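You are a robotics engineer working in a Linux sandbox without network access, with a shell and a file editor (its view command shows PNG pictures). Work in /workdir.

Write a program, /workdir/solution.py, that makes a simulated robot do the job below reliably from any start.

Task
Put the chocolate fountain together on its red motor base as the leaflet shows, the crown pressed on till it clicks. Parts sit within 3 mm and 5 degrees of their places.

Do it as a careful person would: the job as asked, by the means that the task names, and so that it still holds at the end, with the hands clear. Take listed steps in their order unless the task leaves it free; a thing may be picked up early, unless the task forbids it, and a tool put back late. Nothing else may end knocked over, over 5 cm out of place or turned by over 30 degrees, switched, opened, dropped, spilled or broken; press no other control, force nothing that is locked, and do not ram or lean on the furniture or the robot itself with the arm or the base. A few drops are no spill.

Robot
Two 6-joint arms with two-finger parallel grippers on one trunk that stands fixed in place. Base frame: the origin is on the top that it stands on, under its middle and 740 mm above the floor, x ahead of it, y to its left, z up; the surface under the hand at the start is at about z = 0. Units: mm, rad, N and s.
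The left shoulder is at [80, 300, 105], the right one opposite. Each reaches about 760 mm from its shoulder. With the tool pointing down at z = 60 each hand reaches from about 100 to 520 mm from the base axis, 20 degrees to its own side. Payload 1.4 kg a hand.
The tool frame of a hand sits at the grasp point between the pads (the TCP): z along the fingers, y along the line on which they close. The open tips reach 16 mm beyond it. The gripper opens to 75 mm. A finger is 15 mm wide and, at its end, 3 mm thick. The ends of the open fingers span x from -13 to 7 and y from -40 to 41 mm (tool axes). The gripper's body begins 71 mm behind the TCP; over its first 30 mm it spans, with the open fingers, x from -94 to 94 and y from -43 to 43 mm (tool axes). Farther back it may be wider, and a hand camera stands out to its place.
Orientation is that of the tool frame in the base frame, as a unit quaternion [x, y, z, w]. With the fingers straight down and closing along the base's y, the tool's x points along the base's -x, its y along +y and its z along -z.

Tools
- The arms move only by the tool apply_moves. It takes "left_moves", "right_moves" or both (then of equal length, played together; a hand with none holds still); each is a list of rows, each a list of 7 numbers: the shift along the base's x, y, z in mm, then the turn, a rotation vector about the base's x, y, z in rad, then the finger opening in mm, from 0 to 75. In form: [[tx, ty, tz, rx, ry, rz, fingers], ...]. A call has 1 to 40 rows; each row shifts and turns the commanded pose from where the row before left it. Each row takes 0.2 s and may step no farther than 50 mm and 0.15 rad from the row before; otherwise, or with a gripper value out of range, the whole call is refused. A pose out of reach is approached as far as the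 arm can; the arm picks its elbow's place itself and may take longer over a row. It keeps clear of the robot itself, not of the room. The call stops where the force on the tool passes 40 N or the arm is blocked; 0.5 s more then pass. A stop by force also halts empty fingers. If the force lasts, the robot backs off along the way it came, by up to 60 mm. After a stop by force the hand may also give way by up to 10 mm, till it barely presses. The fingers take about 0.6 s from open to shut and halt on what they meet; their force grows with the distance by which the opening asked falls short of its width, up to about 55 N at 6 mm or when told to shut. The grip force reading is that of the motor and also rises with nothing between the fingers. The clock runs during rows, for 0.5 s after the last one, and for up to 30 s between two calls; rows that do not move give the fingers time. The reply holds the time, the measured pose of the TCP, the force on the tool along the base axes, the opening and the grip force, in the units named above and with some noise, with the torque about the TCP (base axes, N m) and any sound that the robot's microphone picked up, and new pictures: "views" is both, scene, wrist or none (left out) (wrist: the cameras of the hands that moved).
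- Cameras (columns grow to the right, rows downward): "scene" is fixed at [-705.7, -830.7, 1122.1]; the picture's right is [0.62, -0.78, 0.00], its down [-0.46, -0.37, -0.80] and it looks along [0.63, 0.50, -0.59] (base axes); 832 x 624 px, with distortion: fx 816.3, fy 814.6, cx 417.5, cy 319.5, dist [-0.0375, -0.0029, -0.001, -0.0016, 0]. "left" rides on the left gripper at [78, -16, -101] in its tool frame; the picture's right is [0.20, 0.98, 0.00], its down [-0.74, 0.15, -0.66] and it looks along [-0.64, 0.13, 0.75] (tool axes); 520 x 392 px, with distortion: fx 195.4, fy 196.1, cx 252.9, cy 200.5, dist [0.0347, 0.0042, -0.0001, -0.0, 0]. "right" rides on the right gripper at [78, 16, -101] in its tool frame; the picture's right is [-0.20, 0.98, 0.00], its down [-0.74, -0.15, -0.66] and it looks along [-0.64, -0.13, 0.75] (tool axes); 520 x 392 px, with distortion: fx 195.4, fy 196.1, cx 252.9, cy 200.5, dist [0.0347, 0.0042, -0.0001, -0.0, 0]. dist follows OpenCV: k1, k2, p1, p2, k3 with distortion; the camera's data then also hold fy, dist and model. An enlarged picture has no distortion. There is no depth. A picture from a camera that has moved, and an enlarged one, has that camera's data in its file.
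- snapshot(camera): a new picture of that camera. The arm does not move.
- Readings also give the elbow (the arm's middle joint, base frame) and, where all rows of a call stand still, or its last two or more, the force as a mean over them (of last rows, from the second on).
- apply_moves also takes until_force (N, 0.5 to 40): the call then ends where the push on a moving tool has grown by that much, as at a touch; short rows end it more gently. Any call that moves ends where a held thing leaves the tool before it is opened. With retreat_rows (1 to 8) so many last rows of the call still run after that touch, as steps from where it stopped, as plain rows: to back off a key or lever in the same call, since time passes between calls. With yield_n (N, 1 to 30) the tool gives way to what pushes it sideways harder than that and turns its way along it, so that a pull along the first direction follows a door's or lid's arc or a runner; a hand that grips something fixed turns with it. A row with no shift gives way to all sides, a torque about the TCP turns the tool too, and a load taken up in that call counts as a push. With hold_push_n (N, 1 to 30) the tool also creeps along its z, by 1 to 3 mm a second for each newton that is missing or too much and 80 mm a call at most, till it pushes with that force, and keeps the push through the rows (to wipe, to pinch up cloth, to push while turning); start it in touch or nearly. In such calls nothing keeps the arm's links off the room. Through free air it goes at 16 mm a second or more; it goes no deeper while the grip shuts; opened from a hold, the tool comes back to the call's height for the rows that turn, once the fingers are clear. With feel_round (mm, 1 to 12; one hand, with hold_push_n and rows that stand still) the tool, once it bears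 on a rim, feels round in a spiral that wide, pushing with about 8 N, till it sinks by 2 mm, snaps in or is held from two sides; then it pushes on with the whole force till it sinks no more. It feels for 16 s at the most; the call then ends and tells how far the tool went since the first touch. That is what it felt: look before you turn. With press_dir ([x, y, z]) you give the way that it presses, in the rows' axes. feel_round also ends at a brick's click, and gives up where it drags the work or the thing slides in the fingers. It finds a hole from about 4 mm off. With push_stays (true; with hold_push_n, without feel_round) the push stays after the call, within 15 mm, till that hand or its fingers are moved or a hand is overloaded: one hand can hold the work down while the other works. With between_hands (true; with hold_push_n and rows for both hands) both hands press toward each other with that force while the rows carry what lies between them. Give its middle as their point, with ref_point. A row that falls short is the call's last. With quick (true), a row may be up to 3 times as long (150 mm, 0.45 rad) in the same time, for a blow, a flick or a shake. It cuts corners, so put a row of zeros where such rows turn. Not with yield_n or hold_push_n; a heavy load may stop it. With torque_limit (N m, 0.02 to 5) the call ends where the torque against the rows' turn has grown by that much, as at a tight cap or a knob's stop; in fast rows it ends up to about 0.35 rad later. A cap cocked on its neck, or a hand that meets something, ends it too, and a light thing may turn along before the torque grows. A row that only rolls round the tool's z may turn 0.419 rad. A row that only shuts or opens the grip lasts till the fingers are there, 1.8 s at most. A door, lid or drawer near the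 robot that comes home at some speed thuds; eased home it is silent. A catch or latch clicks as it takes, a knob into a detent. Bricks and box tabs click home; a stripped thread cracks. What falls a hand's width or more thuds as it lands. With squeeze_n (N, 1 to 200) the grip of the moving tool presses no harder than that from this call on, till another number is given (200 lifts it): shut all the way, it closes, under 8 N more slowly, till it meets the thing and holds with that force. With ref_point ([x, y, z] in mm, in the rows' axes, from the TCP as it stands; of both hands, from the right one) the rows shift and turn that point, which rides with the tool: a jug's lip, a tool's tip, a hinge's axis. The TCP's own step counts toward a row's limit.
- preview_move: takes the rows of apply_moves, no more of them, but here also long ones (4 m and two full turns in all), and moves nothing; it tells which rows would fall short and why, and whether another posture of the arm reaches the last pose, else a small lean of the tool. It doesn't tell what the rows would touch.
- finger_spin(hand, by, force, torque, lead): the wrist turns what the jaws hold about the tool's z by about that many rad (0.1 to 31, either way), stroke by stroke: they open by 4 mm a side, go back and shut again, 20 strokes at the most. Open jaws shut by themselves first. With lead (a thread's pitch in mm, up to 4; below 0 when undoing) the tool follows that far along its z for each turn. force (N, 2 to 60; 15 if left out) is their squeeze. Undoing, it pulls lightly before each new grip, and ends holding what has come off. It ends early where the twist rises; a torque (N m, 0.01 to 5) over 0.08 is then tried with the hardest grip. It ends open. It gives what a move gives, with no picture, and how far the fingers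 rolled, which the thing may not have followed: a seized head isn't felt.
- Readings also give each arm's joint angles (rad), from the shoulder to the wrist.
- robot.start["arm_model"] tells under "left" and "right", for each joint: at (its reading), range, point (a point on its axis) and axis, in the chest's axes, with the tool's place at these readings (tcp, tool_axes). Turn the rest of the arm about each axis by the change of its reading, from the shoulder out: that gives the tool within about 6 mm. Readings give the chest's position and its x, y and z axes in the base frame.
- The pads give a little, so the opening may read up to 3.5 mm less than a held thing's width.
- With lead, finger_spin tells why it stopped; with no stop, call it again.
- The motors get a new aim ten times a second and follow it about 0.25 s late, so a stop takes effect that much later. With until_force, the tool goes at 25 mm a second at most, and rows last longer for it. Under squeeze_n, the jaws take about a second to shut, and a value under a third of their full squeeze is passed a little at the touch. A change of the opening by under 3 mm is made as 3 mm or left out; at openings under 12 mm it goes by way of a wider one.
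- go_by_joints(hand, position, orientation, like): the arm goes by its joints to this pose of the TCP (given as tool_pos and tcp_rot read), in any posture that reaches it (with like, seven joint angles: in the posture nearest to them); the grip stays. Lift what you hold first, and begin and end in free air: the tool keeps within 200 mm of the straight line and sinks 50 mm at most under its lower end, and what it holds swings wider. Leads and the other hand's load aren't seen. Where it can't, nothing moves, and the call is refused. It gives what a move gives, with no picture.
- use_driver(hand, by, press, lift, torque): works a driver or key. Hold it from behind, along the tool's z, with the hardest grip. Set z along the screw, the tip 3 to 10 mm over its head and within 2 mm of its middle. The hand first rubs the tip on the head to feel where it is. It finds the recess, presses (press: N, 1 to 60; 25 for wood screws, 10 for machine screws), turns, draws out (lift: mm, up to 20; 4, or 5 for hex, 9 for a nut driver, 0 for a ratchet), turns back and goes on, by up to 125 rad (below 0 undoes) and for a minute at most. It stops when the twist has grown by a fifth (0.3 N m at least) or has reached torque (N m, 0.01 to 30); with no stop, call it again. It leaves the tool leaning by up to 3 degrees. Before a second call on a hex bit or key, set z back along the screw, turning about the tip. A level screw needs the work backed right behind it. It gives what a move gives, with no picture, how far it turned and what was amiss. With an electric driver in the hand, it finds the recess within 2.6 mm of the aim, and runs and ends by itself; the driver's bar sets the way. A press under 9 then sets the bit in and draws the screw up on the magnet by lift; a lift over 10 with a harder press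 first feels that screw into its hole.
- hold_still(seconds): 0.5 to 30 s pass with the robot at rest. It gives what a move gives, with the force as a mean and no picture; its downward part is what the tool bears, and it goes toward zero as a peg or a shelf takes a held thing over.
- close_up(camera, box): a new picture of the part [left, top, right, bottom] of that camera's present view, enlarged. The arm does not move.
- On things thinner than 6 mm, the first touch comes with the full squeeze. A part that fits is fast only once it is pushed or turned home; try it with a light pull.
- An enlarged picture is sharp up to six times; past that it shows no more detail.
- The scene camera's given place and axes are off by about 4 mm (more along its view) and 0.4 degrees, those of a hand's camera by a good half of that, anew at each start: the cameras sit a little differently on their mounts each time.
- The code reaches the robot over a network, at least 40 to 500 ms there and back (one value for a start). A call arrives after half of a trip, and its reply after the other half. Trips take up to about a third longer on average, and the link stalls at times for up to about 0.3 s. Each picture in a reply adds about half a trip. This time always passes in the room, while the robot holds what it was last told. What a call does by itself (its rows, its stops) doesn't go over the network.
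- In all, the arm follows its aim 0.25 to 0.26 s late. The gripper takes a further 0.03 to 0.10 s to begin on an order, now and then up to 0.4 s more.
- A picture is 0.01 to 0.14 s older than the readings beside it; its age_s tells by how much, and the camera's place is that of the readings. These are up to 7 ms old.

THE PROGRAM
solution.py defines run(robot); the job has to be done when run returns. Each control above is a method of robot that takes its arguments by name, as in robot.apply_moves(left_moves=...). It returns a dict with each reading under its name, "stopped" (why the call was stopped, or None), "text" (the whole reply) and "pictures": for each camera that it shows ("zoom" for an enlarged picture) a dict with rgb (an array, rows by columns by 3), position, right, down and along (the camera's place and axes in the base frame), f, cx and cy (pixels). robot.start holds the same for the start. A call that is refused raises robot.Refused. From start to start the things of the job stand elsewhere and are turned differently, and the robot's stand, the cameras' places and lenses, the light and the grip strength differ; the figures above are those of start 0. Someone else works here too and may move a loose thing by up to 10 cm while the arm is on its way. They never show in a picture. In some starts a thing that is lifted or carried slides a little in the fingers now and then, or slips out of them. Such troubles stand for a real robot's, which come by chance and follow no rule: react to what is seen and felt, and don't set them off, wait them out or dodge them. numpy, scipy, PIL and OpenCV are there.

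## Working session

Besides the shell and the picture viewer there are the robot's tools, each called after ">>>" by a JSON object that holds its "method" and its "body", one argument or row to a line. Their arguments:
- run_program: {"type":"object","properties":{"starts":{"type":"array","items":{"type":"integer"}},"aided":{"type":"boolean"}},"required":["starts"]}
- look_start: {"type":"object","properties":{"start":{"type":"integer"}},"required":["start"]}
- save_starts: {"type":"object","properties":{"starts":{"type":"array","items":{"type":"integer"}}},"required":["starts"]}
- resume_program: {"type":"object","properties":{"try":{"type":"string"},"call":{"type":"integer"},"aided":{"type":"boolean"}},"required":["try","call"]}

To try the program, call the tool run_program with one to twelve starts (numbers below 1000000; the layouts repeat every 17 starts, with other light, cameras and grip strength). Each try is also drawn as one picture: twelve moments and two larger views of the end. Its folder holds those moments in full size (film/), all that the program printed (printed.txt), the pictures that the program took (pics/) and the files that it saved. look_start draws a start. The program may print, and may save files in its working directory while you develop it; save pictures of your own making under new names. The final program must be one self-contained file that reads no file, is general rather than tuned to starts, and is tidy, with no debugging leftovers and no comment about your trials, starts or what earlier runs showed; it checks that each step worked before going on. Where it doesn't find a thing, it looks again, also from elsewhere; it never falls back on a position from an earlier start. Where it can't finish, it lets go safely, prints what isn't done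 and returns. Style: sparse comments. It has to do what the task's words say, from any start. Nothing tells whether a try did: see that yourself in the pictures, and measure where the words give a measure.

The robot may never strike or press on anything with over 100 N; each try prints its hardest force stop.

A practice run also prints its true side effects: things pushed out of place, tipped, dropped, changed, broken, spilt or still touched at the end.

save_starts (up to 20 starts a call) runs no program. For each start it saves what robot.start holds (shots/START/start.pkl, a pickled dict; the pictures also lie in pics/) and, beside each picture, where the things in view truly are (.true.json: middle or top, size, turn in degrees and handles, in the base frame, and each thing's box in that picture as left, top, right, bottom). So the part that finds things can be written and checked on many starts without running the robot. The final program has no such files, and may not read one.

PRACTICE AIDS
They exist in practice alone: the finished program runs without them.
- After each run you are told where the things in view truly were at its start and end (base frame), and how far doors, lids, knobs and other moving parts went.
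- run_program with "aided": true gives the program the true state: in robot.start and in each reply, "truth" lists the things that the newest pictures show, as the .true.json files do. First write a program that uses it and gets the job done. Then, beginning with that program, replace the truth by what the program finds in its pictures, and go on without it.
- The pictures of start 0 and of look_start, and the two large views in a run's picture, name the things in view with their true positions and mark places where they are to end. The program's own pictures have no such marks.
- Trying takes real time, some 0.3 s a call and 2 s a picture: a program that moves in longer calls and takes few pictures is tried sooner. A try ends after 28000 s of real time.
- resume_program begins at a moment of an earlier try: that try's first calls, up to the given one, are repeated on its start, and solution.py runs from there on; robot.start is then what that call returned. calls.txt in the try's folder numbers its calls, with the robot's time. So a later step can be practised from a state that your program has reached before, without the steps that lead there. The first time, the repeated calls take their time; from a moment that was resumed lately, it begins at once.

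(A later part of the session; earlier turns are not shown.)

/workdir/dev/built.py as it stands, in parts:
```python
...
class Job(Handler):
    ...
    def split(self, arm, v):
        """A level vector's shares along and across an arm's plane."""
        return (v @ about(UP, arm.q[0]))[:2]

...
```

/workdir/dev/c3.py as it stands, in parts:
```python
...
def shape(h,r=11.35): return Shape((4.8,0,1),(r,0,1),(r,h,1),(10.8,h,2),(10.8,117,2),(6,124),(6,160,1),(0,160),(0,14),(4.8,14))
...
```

View /workdir/pics/a.png

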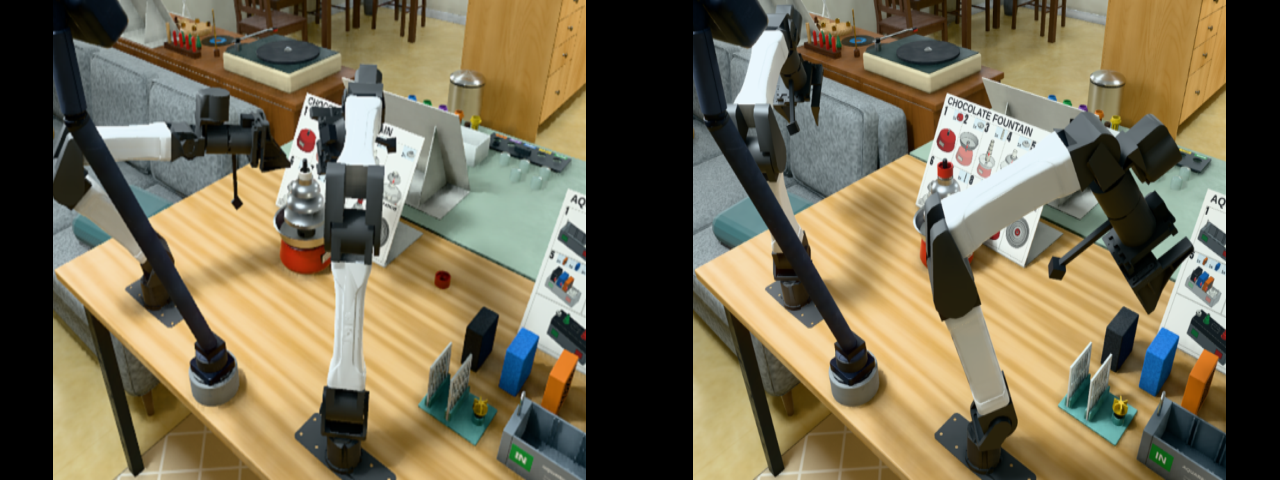

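>>> {"method": "run_program", "body": {
  "starts": [145,146,147,148,149,150,151,152,153,154,155,156]
}}

```text
start 145: the program ran to its end; ended at 1099 s after 687 calls; force stops 0; side effects: none; picture: runs/067_start145/film.png
truly, at the start (base frame, mm): fountain motor base middle [289.0, 127.0, 51.0], turned 166.0 degrees; fountain basin middle [249.0, 360.0, 19.0], turned 79.0 degrees; fountain tower middle [121.0, 86.0, 77.0], turned 8.0 degrees; large fountain tier middle [140.0, -55.0, 17.0], turned 100.0 degrees; medium fountain tier middle [198.0, -225.0, 17.0], turned 111.0 degrees; small fountain tier middle [348.0, -170.0, 17.0], turned -166.0 degrees; fountain auger middle [413.0, 319.0, 11.0], turned -4.0 degrees; fountain crown middle [372.0, -308.0, 10.0], turned -169.0 degrees; black filter foam middle [375.0, -385.0, 45.0], turned -90.0 degrees; filter grid middle [235.0, -366.0, 50.0], turned -90.0 degrees; blue filter foam middle [375.0, -475.0, 45.0], turned -90.0 degrees; filter grid middle [235.0, -411.0, 50.0], turned -90.0 degrees; drip stand middle [235.0, -415.0, 13.0], turned -90.0 degrees; chocolate fountain leaflet middle [567.0, 121.0, 133.0], turned -92.0 degrees; filter impeller middle [235.0, -459.0, 27.0], turned -90.0 degrees; carbon cartridge middle [375.0, -560.0, 45.0], turned -90.0 degrees
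truly, at the end (base frame, mm): fountain motor base middle [289.0, 128.0, 51.0], turned 166.0 degrees; fountain basin middle [290.0, 128.0, 85.0], turned 0.0 degrees; fountain tower middle [290.0, 129.0, 146.0], turned -24.0 degrees; medium fountain tier middle [290.0, 128.0, 162.0], turned 151.0 degrees; small fountain tier middle [290.0, 128.0, 192.0], turned -135.0 degrees; fountain auger middle [289.0, 128.0, 168.0], turned -25.0 degrees; fountain crown middle [290.0, 129.0, 224.0], turned -50.0 degrees; filter grid middle [235.0, -411.0, 50.0], turned -90.0 degrees; filter grid middle [235.0, -366.0, 50.0], turned -90.0 degrees; filter impeller middle [235.0, -459.0, 27.0], turned -90.0 degrees; blue filter foam middle [375.0, -475.0, 45.0], turned -90.0 degrees; black filter foam middle [375.0, -385.0, 45.0], turned -90.0 degrees; carbon cartridge middle [375.0, -560.0, 45.0], turned -90.0 degrees; drip stand middle [235.0, -415.0, 13.0], turned -90.0 degrees; filter case middle [235.0, -640.0, 60.0], turned -90.0 degrees; filter lid middle [375.0, -755.0, 28.0], turned -90.0 degrees
The fountain is put together and its crown has clicked.

start 146: the program ran to its end; ended at 941 s after 666 calls; force stops 0; side effects: none; picture: runs/067_start146/film.png
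truly, at the start (base frame, mm): fountain motor base middle [209.0, 227.0, 51.0], turned -77.0 degrees; fountain basin middle [243.0, 477.0, 19.0], turned -93.0 degrees; fountain tower middle [175.0, -124.0, 77.0], turned -3.0 degrees; large fountain tier middle [428.0, 160.0, 17.0], turned 7.0 degrees; medium fountain tier middle [292.0, -92.0, 17.0], turned 94.0 degrees; small fountain tier middle [478.0, -29.0, 17.0], turned 109.0 degrees; fountain auger middle [392.0, 364.0, 11.0], turned -2.0 degrees; fountain crown middle [438.0, -179.0, 10.0], turned 62.0 degrees; black filter foam middle [425.0, -285.0, 45.0], turned -90.0 degrees; blue filter foam middle [425.0, -375.0, 45.0], turned -90.0 degrees; filter grid middle [285.0, -311.0, 50.0], turned -90.0 degrees; filter grid middle [285.0, -266.0, 50.0], turned -90.0 degrees; filter impeller middle [285.0, -359.0, 27.0], turned -90.0 degrees; drip stand middle [285.0, -315.0, 13.0], turned -90.0 degrees; carbon cartridge middle [425.0, -460.0, 45.0], turned -90.0 degrees; chocolate fountain leaflet middle [636.0, 291.0, 133.0], turned -89.0 degrees
truly, at the end (base frame, mm): fountain motor base middle [209.0, 227.0, 51.0], turned -77.0 degrees; fountain basin middle [210.0, 228.0, 85.0], turned -143.0 degrees; fountain tower middle [209.0, 228.0, 146.0], turned 48.0 degrees; large fountain tier middle [208.0, 229.0, 130.0], turned -43.0 degrees; medium fountain tier middle [209.0, 228.0, 162.0], turned 143.0 degrees; small fountain tier middle [209.0, 229.0, 192.0], turned 118.0 degrees; fountain auger middle [209.0, 228.0, 168.0], turned 81.0 degrees; fountain crown middle [209.0, 228.0, 224.0], turned 92.0 degrees; filter case middle [285.0, -540.0, 60.0], turned -90.0 degrees; filter impeller middle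 [285.0, -359.0, 27.0], turned -90.0 degrees; filter grid middle [285.0, -311.0, 50.0], turned -90.0 degrees; carbon cartridge middle [425.0, -460.0, 45.0], turned -90.0 degrees; filter grid middle [285.0, -266.0, 50.0], turned -90.0 degrees; blue filter foam middle [425.0, -375.0, 45.0], turned -90.0 degrees; drip stand middle [285.0, -315.0, 13.0], turned -90.0 degrees; black filter foam middle [425.0, -285.0, 45.0], turned -90.0 degrees
Trying the large tier again, because the large tier cannot be brought over the fountain.
Trying the large tier again, because the large tier is not where it should be.
Trying the medium tier again, because the medium tier slipped in the fingers.
The fountain is put together and its crown has clicked.

start 147: the program ran to its end; ended at 1075 s after 765 calls; force stops 0; side effects: none; picture: runs/067_start147/film.png
truly, at the start (base frame, mm): fountain motor base middle [229.0, 237.0, 51.0], turned -37.0 degrees; fountain basin middle [157.0, 478.0, 19.0], turned -122.0 degrees; fountain tower middle [417.0, 96.0, 77.0], turned -101.0 degrees; large fountain tier middle [249.0, 49.0, 17.0], turned -93.0 degrees; medium fountain tier middle [436.0, -14.0, 17.0], turned 64.0 degrees; small fountain tier middle [561.0, -205.0, 17.0], turned 123.0 degrees; fountain auger middle [374.0, 497.0, 11.0], turned 20.0 degrees; fountain crown middle [407.0, 190.0, 10.0], turned -117.0 degrees; black filter foam middle [425.0, -285.0, 45.0], turned -90.0 degrees; blue filter foam middle [425.0, -375.0, 45.0], turned -90.0 degrees; filter grid middle [285.0, -311.0, 50.0], turned -90.0 degrees; filter grid middle [285.0, -266.0, 50.0], turned -90.0 degrees; filter impeller middle [285.0, -359.0, 27.0], turned -90.0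 degrees; drip stand middle [285.0, -315.0, 13.0], turned -90.0 degrees; carbon cartridge middle [425.0, -460.0, 45.0], turned -90.0 degrees; chocolate fountain leaflet middle [633.0, 234.0, 133.0], turned -89.0 degrees
truly, at the end (base frame, mm): fountain basin middle [228.0, 236.0, 85.0], turned 148.0 degrees; fountain tower middle [227.0, 237.0, 146.0], turned -83.0 degrees; large fountain tier middle [227.0, 236.0, 130.0], turned -83.0 degrees; medium fountain tier middle [228.0, 237.0, 162.0], turned 84.0 degrees; small fountain tier middle [227.0, 237.0, 192.0], turned 144.0 degrees; fountain auger middle [228.0, 236.0, 168.0], turned 88.0 degrees; fountain crown middle [227.0, 237.0, 224.0], turned 171.0 degrees; filter case middle [285.0, -540.0, 60.0], turned -90.0 degrees; filter impeller middle [285.0, -359.0, 27.0], turned -90.0 degrees; filter grid middle [285.0, -311.0, 50.0], turned -90.0 degrees; carbon cartridge middle [425.0, -460.0, 45.0], turned -90.0 degrees; blue filter foam middle [425.0, -375.0, 45.0], turned -90.0 degrees; filter grid middle [285.0, -266.0, 50.0], turned -90.0 degrees; drip stand middle [285.0, -315.0, 13.0], turned -90.0 degrees; black filter foam middle [425.0, -285.0, 45.0], turned -90.0 degrees; filter lid middle [425.0, -655.0, 28.0], turned -90.0 degrees
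Trying the tower again, because the tower would not go on.
Trying the small tier again, because the small tier slipped out of the fingers.
The fountain is put together and its crown has clicked.

start 148: the program ran to its end; ended at 769 s after 508 calls; force stops 0; side effects: none; picture: runs/067_start148/film.png
truly, at the start (base frame, mm): fountain motor base middle [320.0, 123.0, 51.0], turned 3.0 degrees; fountain basin middle [215.0, 364.0, 19.0], turned -97.0 degrees; fountain tower middle [393.0, -181.0, 77.0], turned 27.0 degrees; large fountain tier middle [157.0, 29.0, 17.0], turned -83.0 degrees; medium fountain tier middle [92.0, -132.0, 17.0], turned -128.0 degrees; small fountain tier middle [327.0, -91.0, 17.0], turned 86.0 degrees; fountain auger middle [459.0, 350.0, 11.0], turned -25.0 degrees; fountain crown middle [430.0, -42.0, 10.0], turned 27.0 degrees; black filter foam middle [425.0, -385.0, 45.0], turned -90.0 degrees; filter grid middle [285.0, -366.0, 50.0], turned -90.0 degrees; filter grid middle [285.0, -411.0, 50.0], turned -90.0 degrees; drip stand middle [285.0, -415.0, 13.0], turned -90.0 degrees; blue filter foam middle [425.0, -475.0, 45.0], turned -90.0 degrees; filter impeller middle [285.0, -459.0, 27.0], turned -90.0 degrees; chocolate fountain leaflet middle [635.0, 175.0, 133.0], turned -87.0 degrees; carbon cartridge middle [425.0, -560.0, 45.0], turned -90.0 degrees
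truly, at the end (base frame, mm): fountain motor base middle [320.0, 123.0, 51.0], turned 3.0 degrees; fountain basin middle [319.0, 123.0, 85.0], turned 162.0 degrees; fountain tower middle [318.0, 123.0, 146.0], turned 68.0 degrees; large fountain tier middle [319.0, 123.0, 130.0], turned -73.0 degrees; medium fountain tier middle [319.0, 123.0, 162.0], turned -67.0 degrees; small fountain tier middle [319.0, 123.0, 192.0], turned 97.0 degrees; fountain auger middle [319.0, 123.0, 168.0], turned -23.0 degrees; fountain crown middle [318.0, 123.0, 224.0], turned -12.0 degrees; filter grid middle [285.0, -411.0, 50.0], turned -90.0 degrees; filter grid middle [285.0, -366.0, 50.0], turned -90.0 degrees; filter impeller middle [285.0, -459.0, 27.0], turned -90.0 degrees; drip stand middle [285.0, -415.0, 13.0], turned -90.0 degrees; blue filter foam middle [425.0, -475.0, 45.0], turned -90.0 degrees; black filter foam middle [425.0, -385.0, 45.0], turned -90.0 degrees; carbon cartridge middle [425.0, -560.0, 45.0], turned -90.0 degrees; filter case middle [285.0, -640.0, 60.0], turned -90.0 degrees
The fountain is put together and its crown has clicked.

start 149: the program ran to its end; ended at 847 s after 696 calls; force stops 0; side effects: none; picture: runs/067_start149/film.png
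truly, at the start (base frame, mm): fountain motor base middle [327.0, -187.0, 51.0], turned -89.0 degrees; fountain basin middle [221.0, 128.0, 19.0], turned 169.0 degrees; fountain tower middle [202.0, -37.0, 77.0], turned 54.0 degrees; large fountain tier middle [60.0, -134.0, 17.0], turned -8.0 degrees; medium fountain tier middle [219.0, -345.0, 17.0], turned -177.0 degrees; small fountain tier middle [398.0, -359.0, 17.0], turned -19.0 degrees; fountain auger middle [393.0, 111.0, 11.0], turned -4.0 degrees; fountain crown middle [291.0, -469.0, 10.0], turned -148.0 degrees; black filter foam middle [325.0, -535.0, 45.0], turned -90.0 degrees; chocolate fountain leaflet middle [533.0, -55.0, 133.0], turned -90.0 degrees; filter grid middle [185.0, -516.0, 50.0], turned -90.0 degrees; blue filter foam middle [325.0, -625.0, 45.0], turned -90.0 degrees; filter grid middle [185.0, -561.0, 50.0], turned -90.0 degrees; drip stand middle [185.0, -565.0, 13.0], turned -90.0 degrees; filter impeller middle [185.0, -609.0, 27.0], turned -90.0 degrees; carbon cartridge middle [325.0, -710.0, 45.0], turned -90.0 degrees
truly, at the end (base frame, mm): fountain motor base middle [327.0, -187.0, 51.0], turned -89.0 degrees; fountain basin middle [328.0, -188.0, 85.0], turned 128.0 degrees; fountain tower middle [328.0, -188.0, 146.0], turned 13.0 degrees; large fountain tier middle [328.0, -188.0, 130.0], turned -8.0 degrees; medium fountain tier middle [328.0, -188.0, 162.0], turned -106.0 degrees; small fountain tier middle [328.0, -188.0, 192.0], turned 1.0 degrees; fountain auger middle [326.0, -187.0, 168.0], turned -52.0 degrees; fountain crown middle [328.0, -188.0, 224.0], turned -59.0 degrees; filter grid middle [185.0, -516.0, 50.0], turned -90.0 degrees; black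 filter foam middle [325.0, -535.0, 45.0], turned -90.0 degrees; filter grid middle [185.0, -561.0, 50.0], turned -90.0 degrees; blue filter foam middle [325.0, -625.0, 45.0], turned -90.0 degrees; drip stand middle [185.0, -565.0, 13.0], turned -90.0 degrees; filter impeller middle [185.0, -609.0, 27.0], turned -90.0 degrees; carbon cartridge middle [325.0, -710.0, 45.0], turned -90.0 degrees
Trying the tower again, because the tower would not go on.
The fountain is put together and its crown has clicked.

start 150: the program ran to its end; ended at 909 s after 607 calls; force stops 0; side effects: none; picture: runs/067_start150/film.png
truly, at the start (base frame, mm): fountain motor base middle [239.0, 235.0, 51.0], turned -157.0 degrees; fountain basin middle [196.0, 520.0, 19.0], turned -5.0 degrees; fountain tower middle [455.0, 302.0, 77.0], turned -162.0 degrees; large fountain tier middle [182.0, 18.0, 17.0], turned -27.0 degrees; medium fountain tier middle [431.0, 54.0, 17.0], turned -161.0 degrees; small fountain tier middle [384.0, -72.0, 17.0], turned -80.0 degrees; fountain auger middle [360.0, 516.0, 11.0], turned 3.0 degrees; fountain crown middle [502.0, -72.0, 10.0], turned -101.0 degrees; black filter foam middle [425.0, -285.0, 45.0], turned -90.0 degrees; blue filter foam middle [425.0, -375.0, 45.0], turned -90.0 degrees; filter grid middle [285.0, -311.0, 50.0], turned -90.0 degrees; filter grid middle [285.0, -266.0, 50.0], turned -90.0 degrees; filter impeller middle [285.0, -359.0, 27.0], turned -90.0 degrees; drip stand middle [285.0, -315.0, 13.0], turned -90.0 degrees; carbon cartridge middle [425.0, -460.0, 45.0], turned -90.0 degrees; chocolate fountain leaflet middle [625.0, 193.0, 133.0], turned -90.0 degrees
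truly, at the end (base frame, mm): fountain motor base middle [239.0, 235.0, 51.0], turned -157.0 degrees; fountain basin middle [238.0, 235.0, 85.0], turned -66.0 degrees; fountain tower middle [239.0, 235.0, 146.0], turned -130.0 degrees; large fountain tier middle [239.0, 235.0, 130.0], turned 29.0 degrees; medium fountain tier middle [239.0, 235.0, 162.0], turned -160.0 degrees; small fountain tier middle [239.0, 235.0, 192.0], turned -52.0 degrees; fountain auger middle [240.0, 235.0, 168.0], turned 86.0 degrees; fountain crown middle [239.0, 235.0, 224.0], turned -81.0 degrees; filter case middle [285.0, -540.0, 60.0], turned -90.0 degrees; filter impeller middle [285.0, -359.0, 27.0], turned -90.0 degrees; filter grid middle [285.0, -311.0, 50.0], turned -90.0 degrees; carbon cartridge middle [425.0, -460.0, 45.0], turned -90.0 degrees; filter grid middle [285.0, -266.0, 50.0], turned -90.0 degrees; blue filter foam middle [425.0, -375.0, 45.0], turned -90.0 degrees; drip stand middle [285.0, -315.0, 13.0], turned -90.0 degrees; black filter foam middle [425.0, -285.0, 45.0], turned -90.0 degrees
The fountain is put together and its crown has clicked.

start 151: the program ran to its end; ended at 709 s after 554 calls; force stops 0; side effects: none; picture: runs/067_start151/film.png
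truly, at the start (base frame, mm): fountain motor base middle [328.0, 142.0, 51.0], turned -76.0 degrees; fountain basin middle [277.0, 362.0, 19.0], turned 103.0 degrees; fountain tower middle [442.0, 3.0, 77.0], turned -48.0 degrees; large fountain tier middle [154.0, -14.0, 17.0], turned 88.0 degrees; medium fountain tier middle [251.0, -170.0, 17.0], turned 167.0 degrees; small fountain tier middle [462.0, -131.0, 17.0], turned -113.0 degrees; fountain auger middle [482.0, 209.0, 11.0], turned -9.0 degrees; fountain crown middle [257.0, -276.0, 10.0], turned -83.0 degrees; black filter foam middle [425.0, -385.0, 45.0], turned -90.0 degrees; filter grid middle [285.0, -366.0, 50.0], turned -90.0 degrees; filter grid middle [285.0, -411.0, 50.0], turned -90.0 degrees; drip stand middle [285.0, -415.0, 13.0], turned -90.0 degrees; blue filter foam middle [425.0, -475.0, 45.0], turned -90.0 degrees; filter impeller middle [285.0, -459.0, 27.0], turned -90.0 degrees; carbon cartridge middle [425.0, -560.0, 45.0], turned -90.0 degrees; chocolate fountain leaflet middle [631.0, 95.0, 133.0], turned -88.0 degrees
truly, at the end (base frame, mm): fountain motor base middle [328.0, 142.0, 51.0], turned -76.0 degrees; fountain basin middle [327.0, 142.0, 85.0], turned 33.0 degrees; fountain tower middle [327.0, 141.0, 146.0], turned -27.0 degrees; large fountain tier middle [327.0, 141.0, 130.0], turned 148.0 degrees; medium fountain tier middle [328.0, 142.0, 162.0], turned -150.0 degrees; small fountain tier middle [327.0, 141.0, 192.0], turned -92.0 degrees; fountain auger middle [327.0, 143.0, 168.0], turned -14.0 degrees; fountain crown middle [327.0, 141.0, 224.0], turned -43.0 degrees; filter grid middle [285.0, -411.0, 50.0], turned -90.0 degrees; filter grid middle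 [285.0, -366.0, 50.0], turned -90.0 degrees; filter impeller middle [285.0, -459.0, 27.0], turned -90.0 degrees; drip stand middle [285.0, -415.0, 13.0], turned -90.0 degrees; blue filter foam middle [425.0, -475.0, 45.0], turned -90.0 degrees; black filter foam middle [425.0, -385.0, 45.0], turned -90.0 degrees; carbon cartridge middle [425.0, -560.0, 45.0], turned -90.0 degrees; filter case middle [285.0, -640.0, 60.0], turned -90.0 degrees
The fountain is put together and its crown has clicked.

start 152: the program ran to its end; ended at 912 s after 562 calls; force stops 0; side effects: none; picture: runs/067_start152/film.png
truly, at the start (base frame, mm): fountain motor base middle [231.0, -104.0, 51.0], turned 81.0 degrees; fountain basin middle [168.0, 133.0, 19.0], turned -74.0 degrees; fountain tower middle [370.0, -102.0, 77.0], turned -176.0 degrees; large fountain tier middle [196.0, -287.0, 17.0], turned -104.0 degrees; medium fountain tier middle [436.0, -472.0, 17.0], turned 149.0 degrees; small fountain tier middle [349.0, -258.0, 17.0], turned -59.0 degrees; fountain auger middle [362.0, 125.0, 11.0], turned 3.0 degrees; fountain crown middle [242.0, -422.0, 10.0], turned -1.0 degrees; chocolate fountain leaflet middle [580.0, -129.0, 133.0], turned -92.0 degrees; black filter foam middle [375.0, -635.0, 45.0], turned -90.0 degrees; filter grid middle [235.0, -616.0, 50.0], turned -90.0 degrees; filter grid middle [235.0, -661.0, 50.0], turned -90.0 degrees; drip stand middle [235.0, -665.0, 13.0], turned -90.0 degrees
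truly, at the end (base frame, mm): fountain motor base middle [231.0, -104.0, 51.0], turned 81.0 degrees; fountain basin middle [230.0, -104.0, 85.0], turned -104.0 degrees; fountain tower middle [230.0, -105.0, 146.0], turned -116.0 degrees; large fountain tier middle [231.0, -106.0, 130.0], turned -24.0 degrees; medium fountain tier middle [231.0, -105.0, 162.0], turned -114.0 degrees; small fountain tier middle [230.0, -105.0, 192.0], turned -49.0 degrees; fountain auger middle [231.0, -103.0, 168.0], turned -63.0 degrees; fountain crown middle [230.0, -105.0, 224.0], turned 39.0 degrees; filter grid middle [235.0, -616.0, 50.0], turned -90.0 degrees; filter grid middle [235.0, -661.0, 50.0], turned -90.0 degrees; black filter foam middle [375.0, -635.0, 45.0], turned -90.0 degrees; drip stand middle [235.0, -665.0, 13.0], turned -90.0 degrees; filter impeller middle [235.0, -709.0, 27.0], turned -90.0 degrees; blue filter foam middle [375.0, -725.0, 45.0], turned -90.0 degrees; carbon cartridge middle [375.0, -810.0, 45.0], turned -90.0 degrees
Trying the medium tier again, because the medium tier is not where it should be.
The fountain is put together and its crown has clicked.

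start 153: the program ran to its end; ended at 894 s after 729 calls; force stops 0; side effects: none; picture: runs/067_start153/film.png
truly, at the start (base frame, mm): fountain motor base middle [421.0, 123.0, 51.0], turned 3.0 degrees; fountain basin middle [263.0, 355.0, 19.0], turned 56.0 degrees; fountain tower middle [249.0, 188.0, 77.0], turned 126.0 degrees; large fountain tier middle [222.0, -20.0, 17.0], turned 34.0 degrees; medium fountain tier middle [294.0, -258.0, 17.0], turned 140.0 degrees; small fountain tier middle [371.0, -41.0, 17.0], turned 116.0 degrees; fountain auger middle [477.0, 298.0, 11.0], turned 7.0 degrees; fountain crown middle [577.0, -210.0, 10.0], turned 4.0 degrees; black filter foam middle [425.0, -385.0, 45.0], turned -90.0 degrees; filter grid middle [285.0, -366.0, 50.0], turned -90.0 degrees; filter grid middle [285.0, -411.0, 50.0], turned -90.0 degrees; drip stand middle [285.0, -415.0, 13.0], turned -90.0 degrees; blue filter foam middle [425.0, -475.0, 45.0], turned -90.0 degrees; filter impeller middle [285.0, -459.0, 27.0], turned -90.0 degrees; chocolate fountain leaflet middle [624.0, 145.0, 133.0], turned -91.0 degrees; carbon cartridge middle [425.0, -560.0, 45.0], turned -90.0 degrees
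truly, at the end (base frame, mm): fountain motor base middle [421.0, 123.0, 51.0], turned 3.0 degrees; fountain basin middle [421.0, 122.0, 85.0], turned -4.0 degrees; fountain tower middle [420.0, 121.0, 146.0], turned 109.0 degrees; large fountain tier middle [420.0, 122.0, 130.0], turned 64.0 degrees; medium fountain tier middle [420.0, 121.0, 162.0], turned -180.0 degrees; small fountain tier middle [420.0, 121.0, 192.0], turned 105.0 degrees; fountain auger middle [421.0, 123.0, 168.0], turned -11.0 degrees; fountain crown middle [420.0, 121.0, 224.0], turned 34.0 degrees; filter grid middle [285.0, -411.0, 50.0], turned -90.0 degrees; filter grid middle [285.0, -366.0, 50.0], turned -90.0 degrees; filter impeller middle [285.0, -459.0, 27.0], turned -90.0 degrees; drip stand middle [285.0, -415.0, 13.0], turned -90.0 degrees; blue filter foam middle [425.0, -475.0, 45.0], turned -90.0 degrees; black filter foam middle [425.0, -385.0, 45.0], turned -90.0 degrees; carbon cartridge middle [425.0, -560.0, 45.0], turned -90.0 degrees; filter case middle [285.0, -640.0, 60.0], turned -90.0 degrees
The fountain is put together and its crown has clicked.

start 154: the program ran to its end; ended at 1120 s after 540 calls; force stops 0; side effects: none; picture: runs/067_start154/film.png
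truly, at the start (base frame, mm): fountain motor base middle [306.0, 423.0, 51.0], turned -97.0 degrees; fountain basin middle [188.0, 643.0, 19.0], turned 29.0 degrees; fountain tower middle [466.0, 373.0, 77.0], turned 22.0 degrees; large fountain tier middle [359.0, 217.0, 17.0], turned -101.0 degrees; medium fountain tier middle [90.0, 121.0, 17.0], turned -155.0 degrees; small fountain tier middle [338.0, 84.0, 17.0], turned 72.0 degrees; fountain auger middle [387.0, 683.0, 11.0], turned -36.0 degrees; fountain crown middle [464.0, 252.0, 10.0], turned 89.0 degrees; carbon cartridge middle [425.0, -260.0, 45.0], turned -90.0 degrees; blue filter foam middle [425.0, -175.0, 45.0], turned -90.0 degrees; filter case middle [285.0, -340.0, 60.0], turned -90.0 degrees; filter lid middle [425.0, -455.0, 28.0], turned -90.0 degrees; black filter foam middle [425.0, -85.0, 45.0], turned -90.0 degrees; filter grid middle [285.0, -111.0, 50.0], turned -90.0 degrees; aquarium filter leaflet middle [631.0, -340.0, 133.0], turned -90.0 degrees; drip stand middle [285.0, -115.0, 13.0], turned -90.0 degrees
truly, at the end (base frame, mm): fountain motor base middle [306.0, 423.0, 51.0], turned -97.0 degrees; fountain basin middle [305.0, 423.0, 85.0], turned -21.0 degrees; fountain tower middle [305.0, 423.0, 146.0], turned 52.0 degrees; large fountain tier middle [305.0, 423.0, 130.0], turned -68.0 degrees; medium fountain tier middle [305.0, 423.0, 162.0], turned -97.0 degrees; small fountain tier middle [306.0, 424.0, 192.0], turned 131.0 degrees; fountain auger middle [306.0, 422.0, 168.0], turned 37.0 degrees; fountain crown middle [305.0, 423.0, 224.0], turned 119.0 degrees; filter case middle [285.0, -340.0, 60.0], turned -90.0 degrees; filter lid middle [425.0, -455.0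, 28.0], turned -90.0 degrees; carbon cartridge middle [425.0, -260.0, 45.0], turned -90.0 degrees; filter impeller middle [285.0, -159.0, 27.0], turned -90.0 degrees; blue filter foam middle [425.0, -175.0, 45.0], turned -90.0 degrees; filter grid middle [285.0, -111.0, 50.0], turned -90.0 degrees; aquarium filter leaflet middle [631.0, -340.0, 133.0], turned -90.0 degrees
The fountain is put together and its crown has clicked.

start 155: the program ran to its end; ended at 774 s after 494 calls; force stops 0; side effects: none; picture: runs/067_start155/film.png
truly, at the start (base frame, mm): fountain motor base middle [387.0, 240.0, 51.0], turned -108.0 degrees; fountain basin middle [218.0, 485.0, 19.0], turned 122.0 degrees; fountain tower middle [334.0, 63.0, 77.0], turned 170.0 degrees; large fountain tier middle [198.0, 61.0, 17.0], turned 104.0 degrees; medium fountain tier middle [218.0, -104.0, 17.0], turned -7.0 degrees; small fountain tier middle [440.0, 49.0, 17.0], turned 155.0 degrees; fountain auger middle [454.0, 460.0, 11.0], turned 15.0 degrees; fountain crown middle [332.0, -148.0, 10.0], turned 56.0 degrees; black filter foam middle [425.0, -285.0, 45.0], turned -90.0 degrees; blue filter foam middle [425.0, -375.0, 45.0], turned -90.0 degrees; filter grid middle [285.0, -311.0, 50.0], turned -90.0 degrees; filter grid middle [285.0, -266.0, 50.0], turned -90.0 degrees; filter impeller middle [285.0, -359.0, 27.0], turned -90.0 degrees; drip stand middle [285.0, -315.0, 13.0], turned -90.0 degrees; carbon cartridge middle [425.0, -460.0, 45.0], turned -90.0 degrees; chocolate fountain leaflet middle [628.0, 273.0, 133.0], turned -87.0 degrees
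truly, at the end (base frame, mm): fountain motor base middle [387.0, 240.0, 51.0], turned -108.0 degrees; fountain basin middle [387.0, 241.0, 85.0], turned 72.0 degrees; fountain tower middle [387.0, 241.0, 146.0], turned -160.0 degrees; large fountain tier middle [387.0, 242.0, 130.0], turned 132.0 degrees; medium fountain tier middle [387.0, 242.0, 162.0], turned 53.0 degrees; small fountain tier middle [386.0, 241.0, 192.0], turned 165.0 degrees; fountain auger middle [387.0, 241.0, 168.0], turned 8.0 degrees; fountain crown middle [387.0, 241.0, 224.0], turned 101.0 degrees; filter case middle [285.0, -540.0, 60.0], turned -90.0 degrees; filter impeller middle [285.0, -359.0, 27.0], turned -90.0 degrees; filter grid middle [285.0, -311.0, 50.0], turned -90.0 degrees; carbon cartridge middle [425.0, -460.0, 45.0], turned -90.0 degrees; blue filter foam middle [425.0, -375.0, 45.0], turned -90.0 degrees; filter grid middle [285.0, -266.0, 50.0], turned -90.0 degrees; drip stand middle [285.0, -315.0, 13.0], turned -90.0 degrees; black filter foam middle [425.0, -285.0, 45.0], turned -90.0 degrees
The fountain is put together and its crown has clicked.

start 156: the program ran to its end; ended at 922 s after 669 calls; force stops 0; side effects: none; picture: runs/067_start156/film.png
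truly, at the start (base frame, mm): fountain motor base middle [211.0, 12.0, 51.0], turned 1.0 degrees; fountain basin middle [227.0, 270.0, 19.0], turned -90.0 degrees; fountain tower middle [413.0, -91.0, 77.0], turned -48.0 degrees; large fountain tier middle [159.0, -162.0, 17.0], turned -151.0 degrees; medium fountain tier middle [291.0, -350.0, 17.0], turned 37.0 degrees; small fountain tier middle [507.0, -297.0, 17.0], turned -107.0 degrees; fountain auger middle [441.0, 290.0, 11.0], turned -11.0 degrees; fountain crown middle [408.0, -361.0, 10.0], turned -14.0 degrees; black filter foam middle [425.0, -485.0, 45.0], turned -90.0 degrees; filter grid middle [285.0, -466.0, 50.0], turned -90.0 degrees; filter grid middle [285.0, -511.0, 50.0], turned -90.0 degrees; drip stand middle [285.0, -515.0, 13.0], turned -90.0 degrees; blue filter foam middle [425.0, -575.0, 45.0], turned -90.0 degrees; chocolate fountain leaflet middle [622.0, 50.0, 133.0], turned -86.0 degrees; carbon cartridge middle [425.0, -660.0, 45.0], turned -90.0 degrees
truly, at the end (base frame, mm): fountain motor base middle [211.0, 12.0, 51.0], turned 1.0 degrees; fountain basin middle [210.0, 12.0, 85.0], turned -180.0 degrees; large fountain tier middle [210.0, 12.0, 130.0], turned 172.0 degrees; medium fountain tier middle [210.0, 13.0, 162.0], turned 135.0 degrees; small fountain tier middle [210.0, 12.0, 192.0], turned -48.0 degrees; fountain auger middle [210.0, 12.0, 168.0], turned -43.0 degrees; fountain crown middle [210.0, 12.0, 224.0], turned 41.0 degrees; filter grid middle [285.0, -466.0, 50.0], turned -90.0 degrees; filter grid middle [285.0, -511.0, 50.0], turned -90.0 degrees; filter impeller middle [285.0, -559.0, 27.0], turned -90.0 degrees; drip stand middle [285.0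, -515.0, 13.0], turned -90.0 degrees; black filter foam middle [425.0, -485.0, 45.0], turned -90.0 degrees; blue filter foam middle [425.0, -575.0, 45.0], turned -90.0 degrees; carbon cartridge middle [425.0, -660.0, 45.0], turned -90.0 degrees; filter case middle [285.0, -740.0, 60.0], turned -90.0 degrees
Trying the large tier again, because the large tier slipped in the fingers.
Trying the crown again, because the crown slipped in the fingers.
The fountain is put together and its crown has clicked.
```

```bash
cd /workdir; python - <<'EOF'
import glob,cv2,numpy as np
T=[]
for s,idx in ((145,(8,9,10,11)),(147,(7,8,9,11)),(156,(5,9,10,11)),(146,(4,5,6,7))):
    fs=sorted(glob.glob('runs/067_start%d/film/*.png'%s))
    for i in idx:
        im=cv2.imread(fs[i]);h,w=im.shape[:2];im=cv2.resize(im[int(.1*h):int(.85*h),int(.17*w):int(.83*w)],(440,330));cv2.putText(im,'%d %s'%(s,fs[i].split('_')[-1][:-4]),(5,20),0,.6,(255,255,0),2);T.append(im)
cv2.imwrite('pics/a.png',np.vstack([np.hstack(T[i:i+4]) for i in range(0,16,4)]))
EOF
```

```text
(no output)
```

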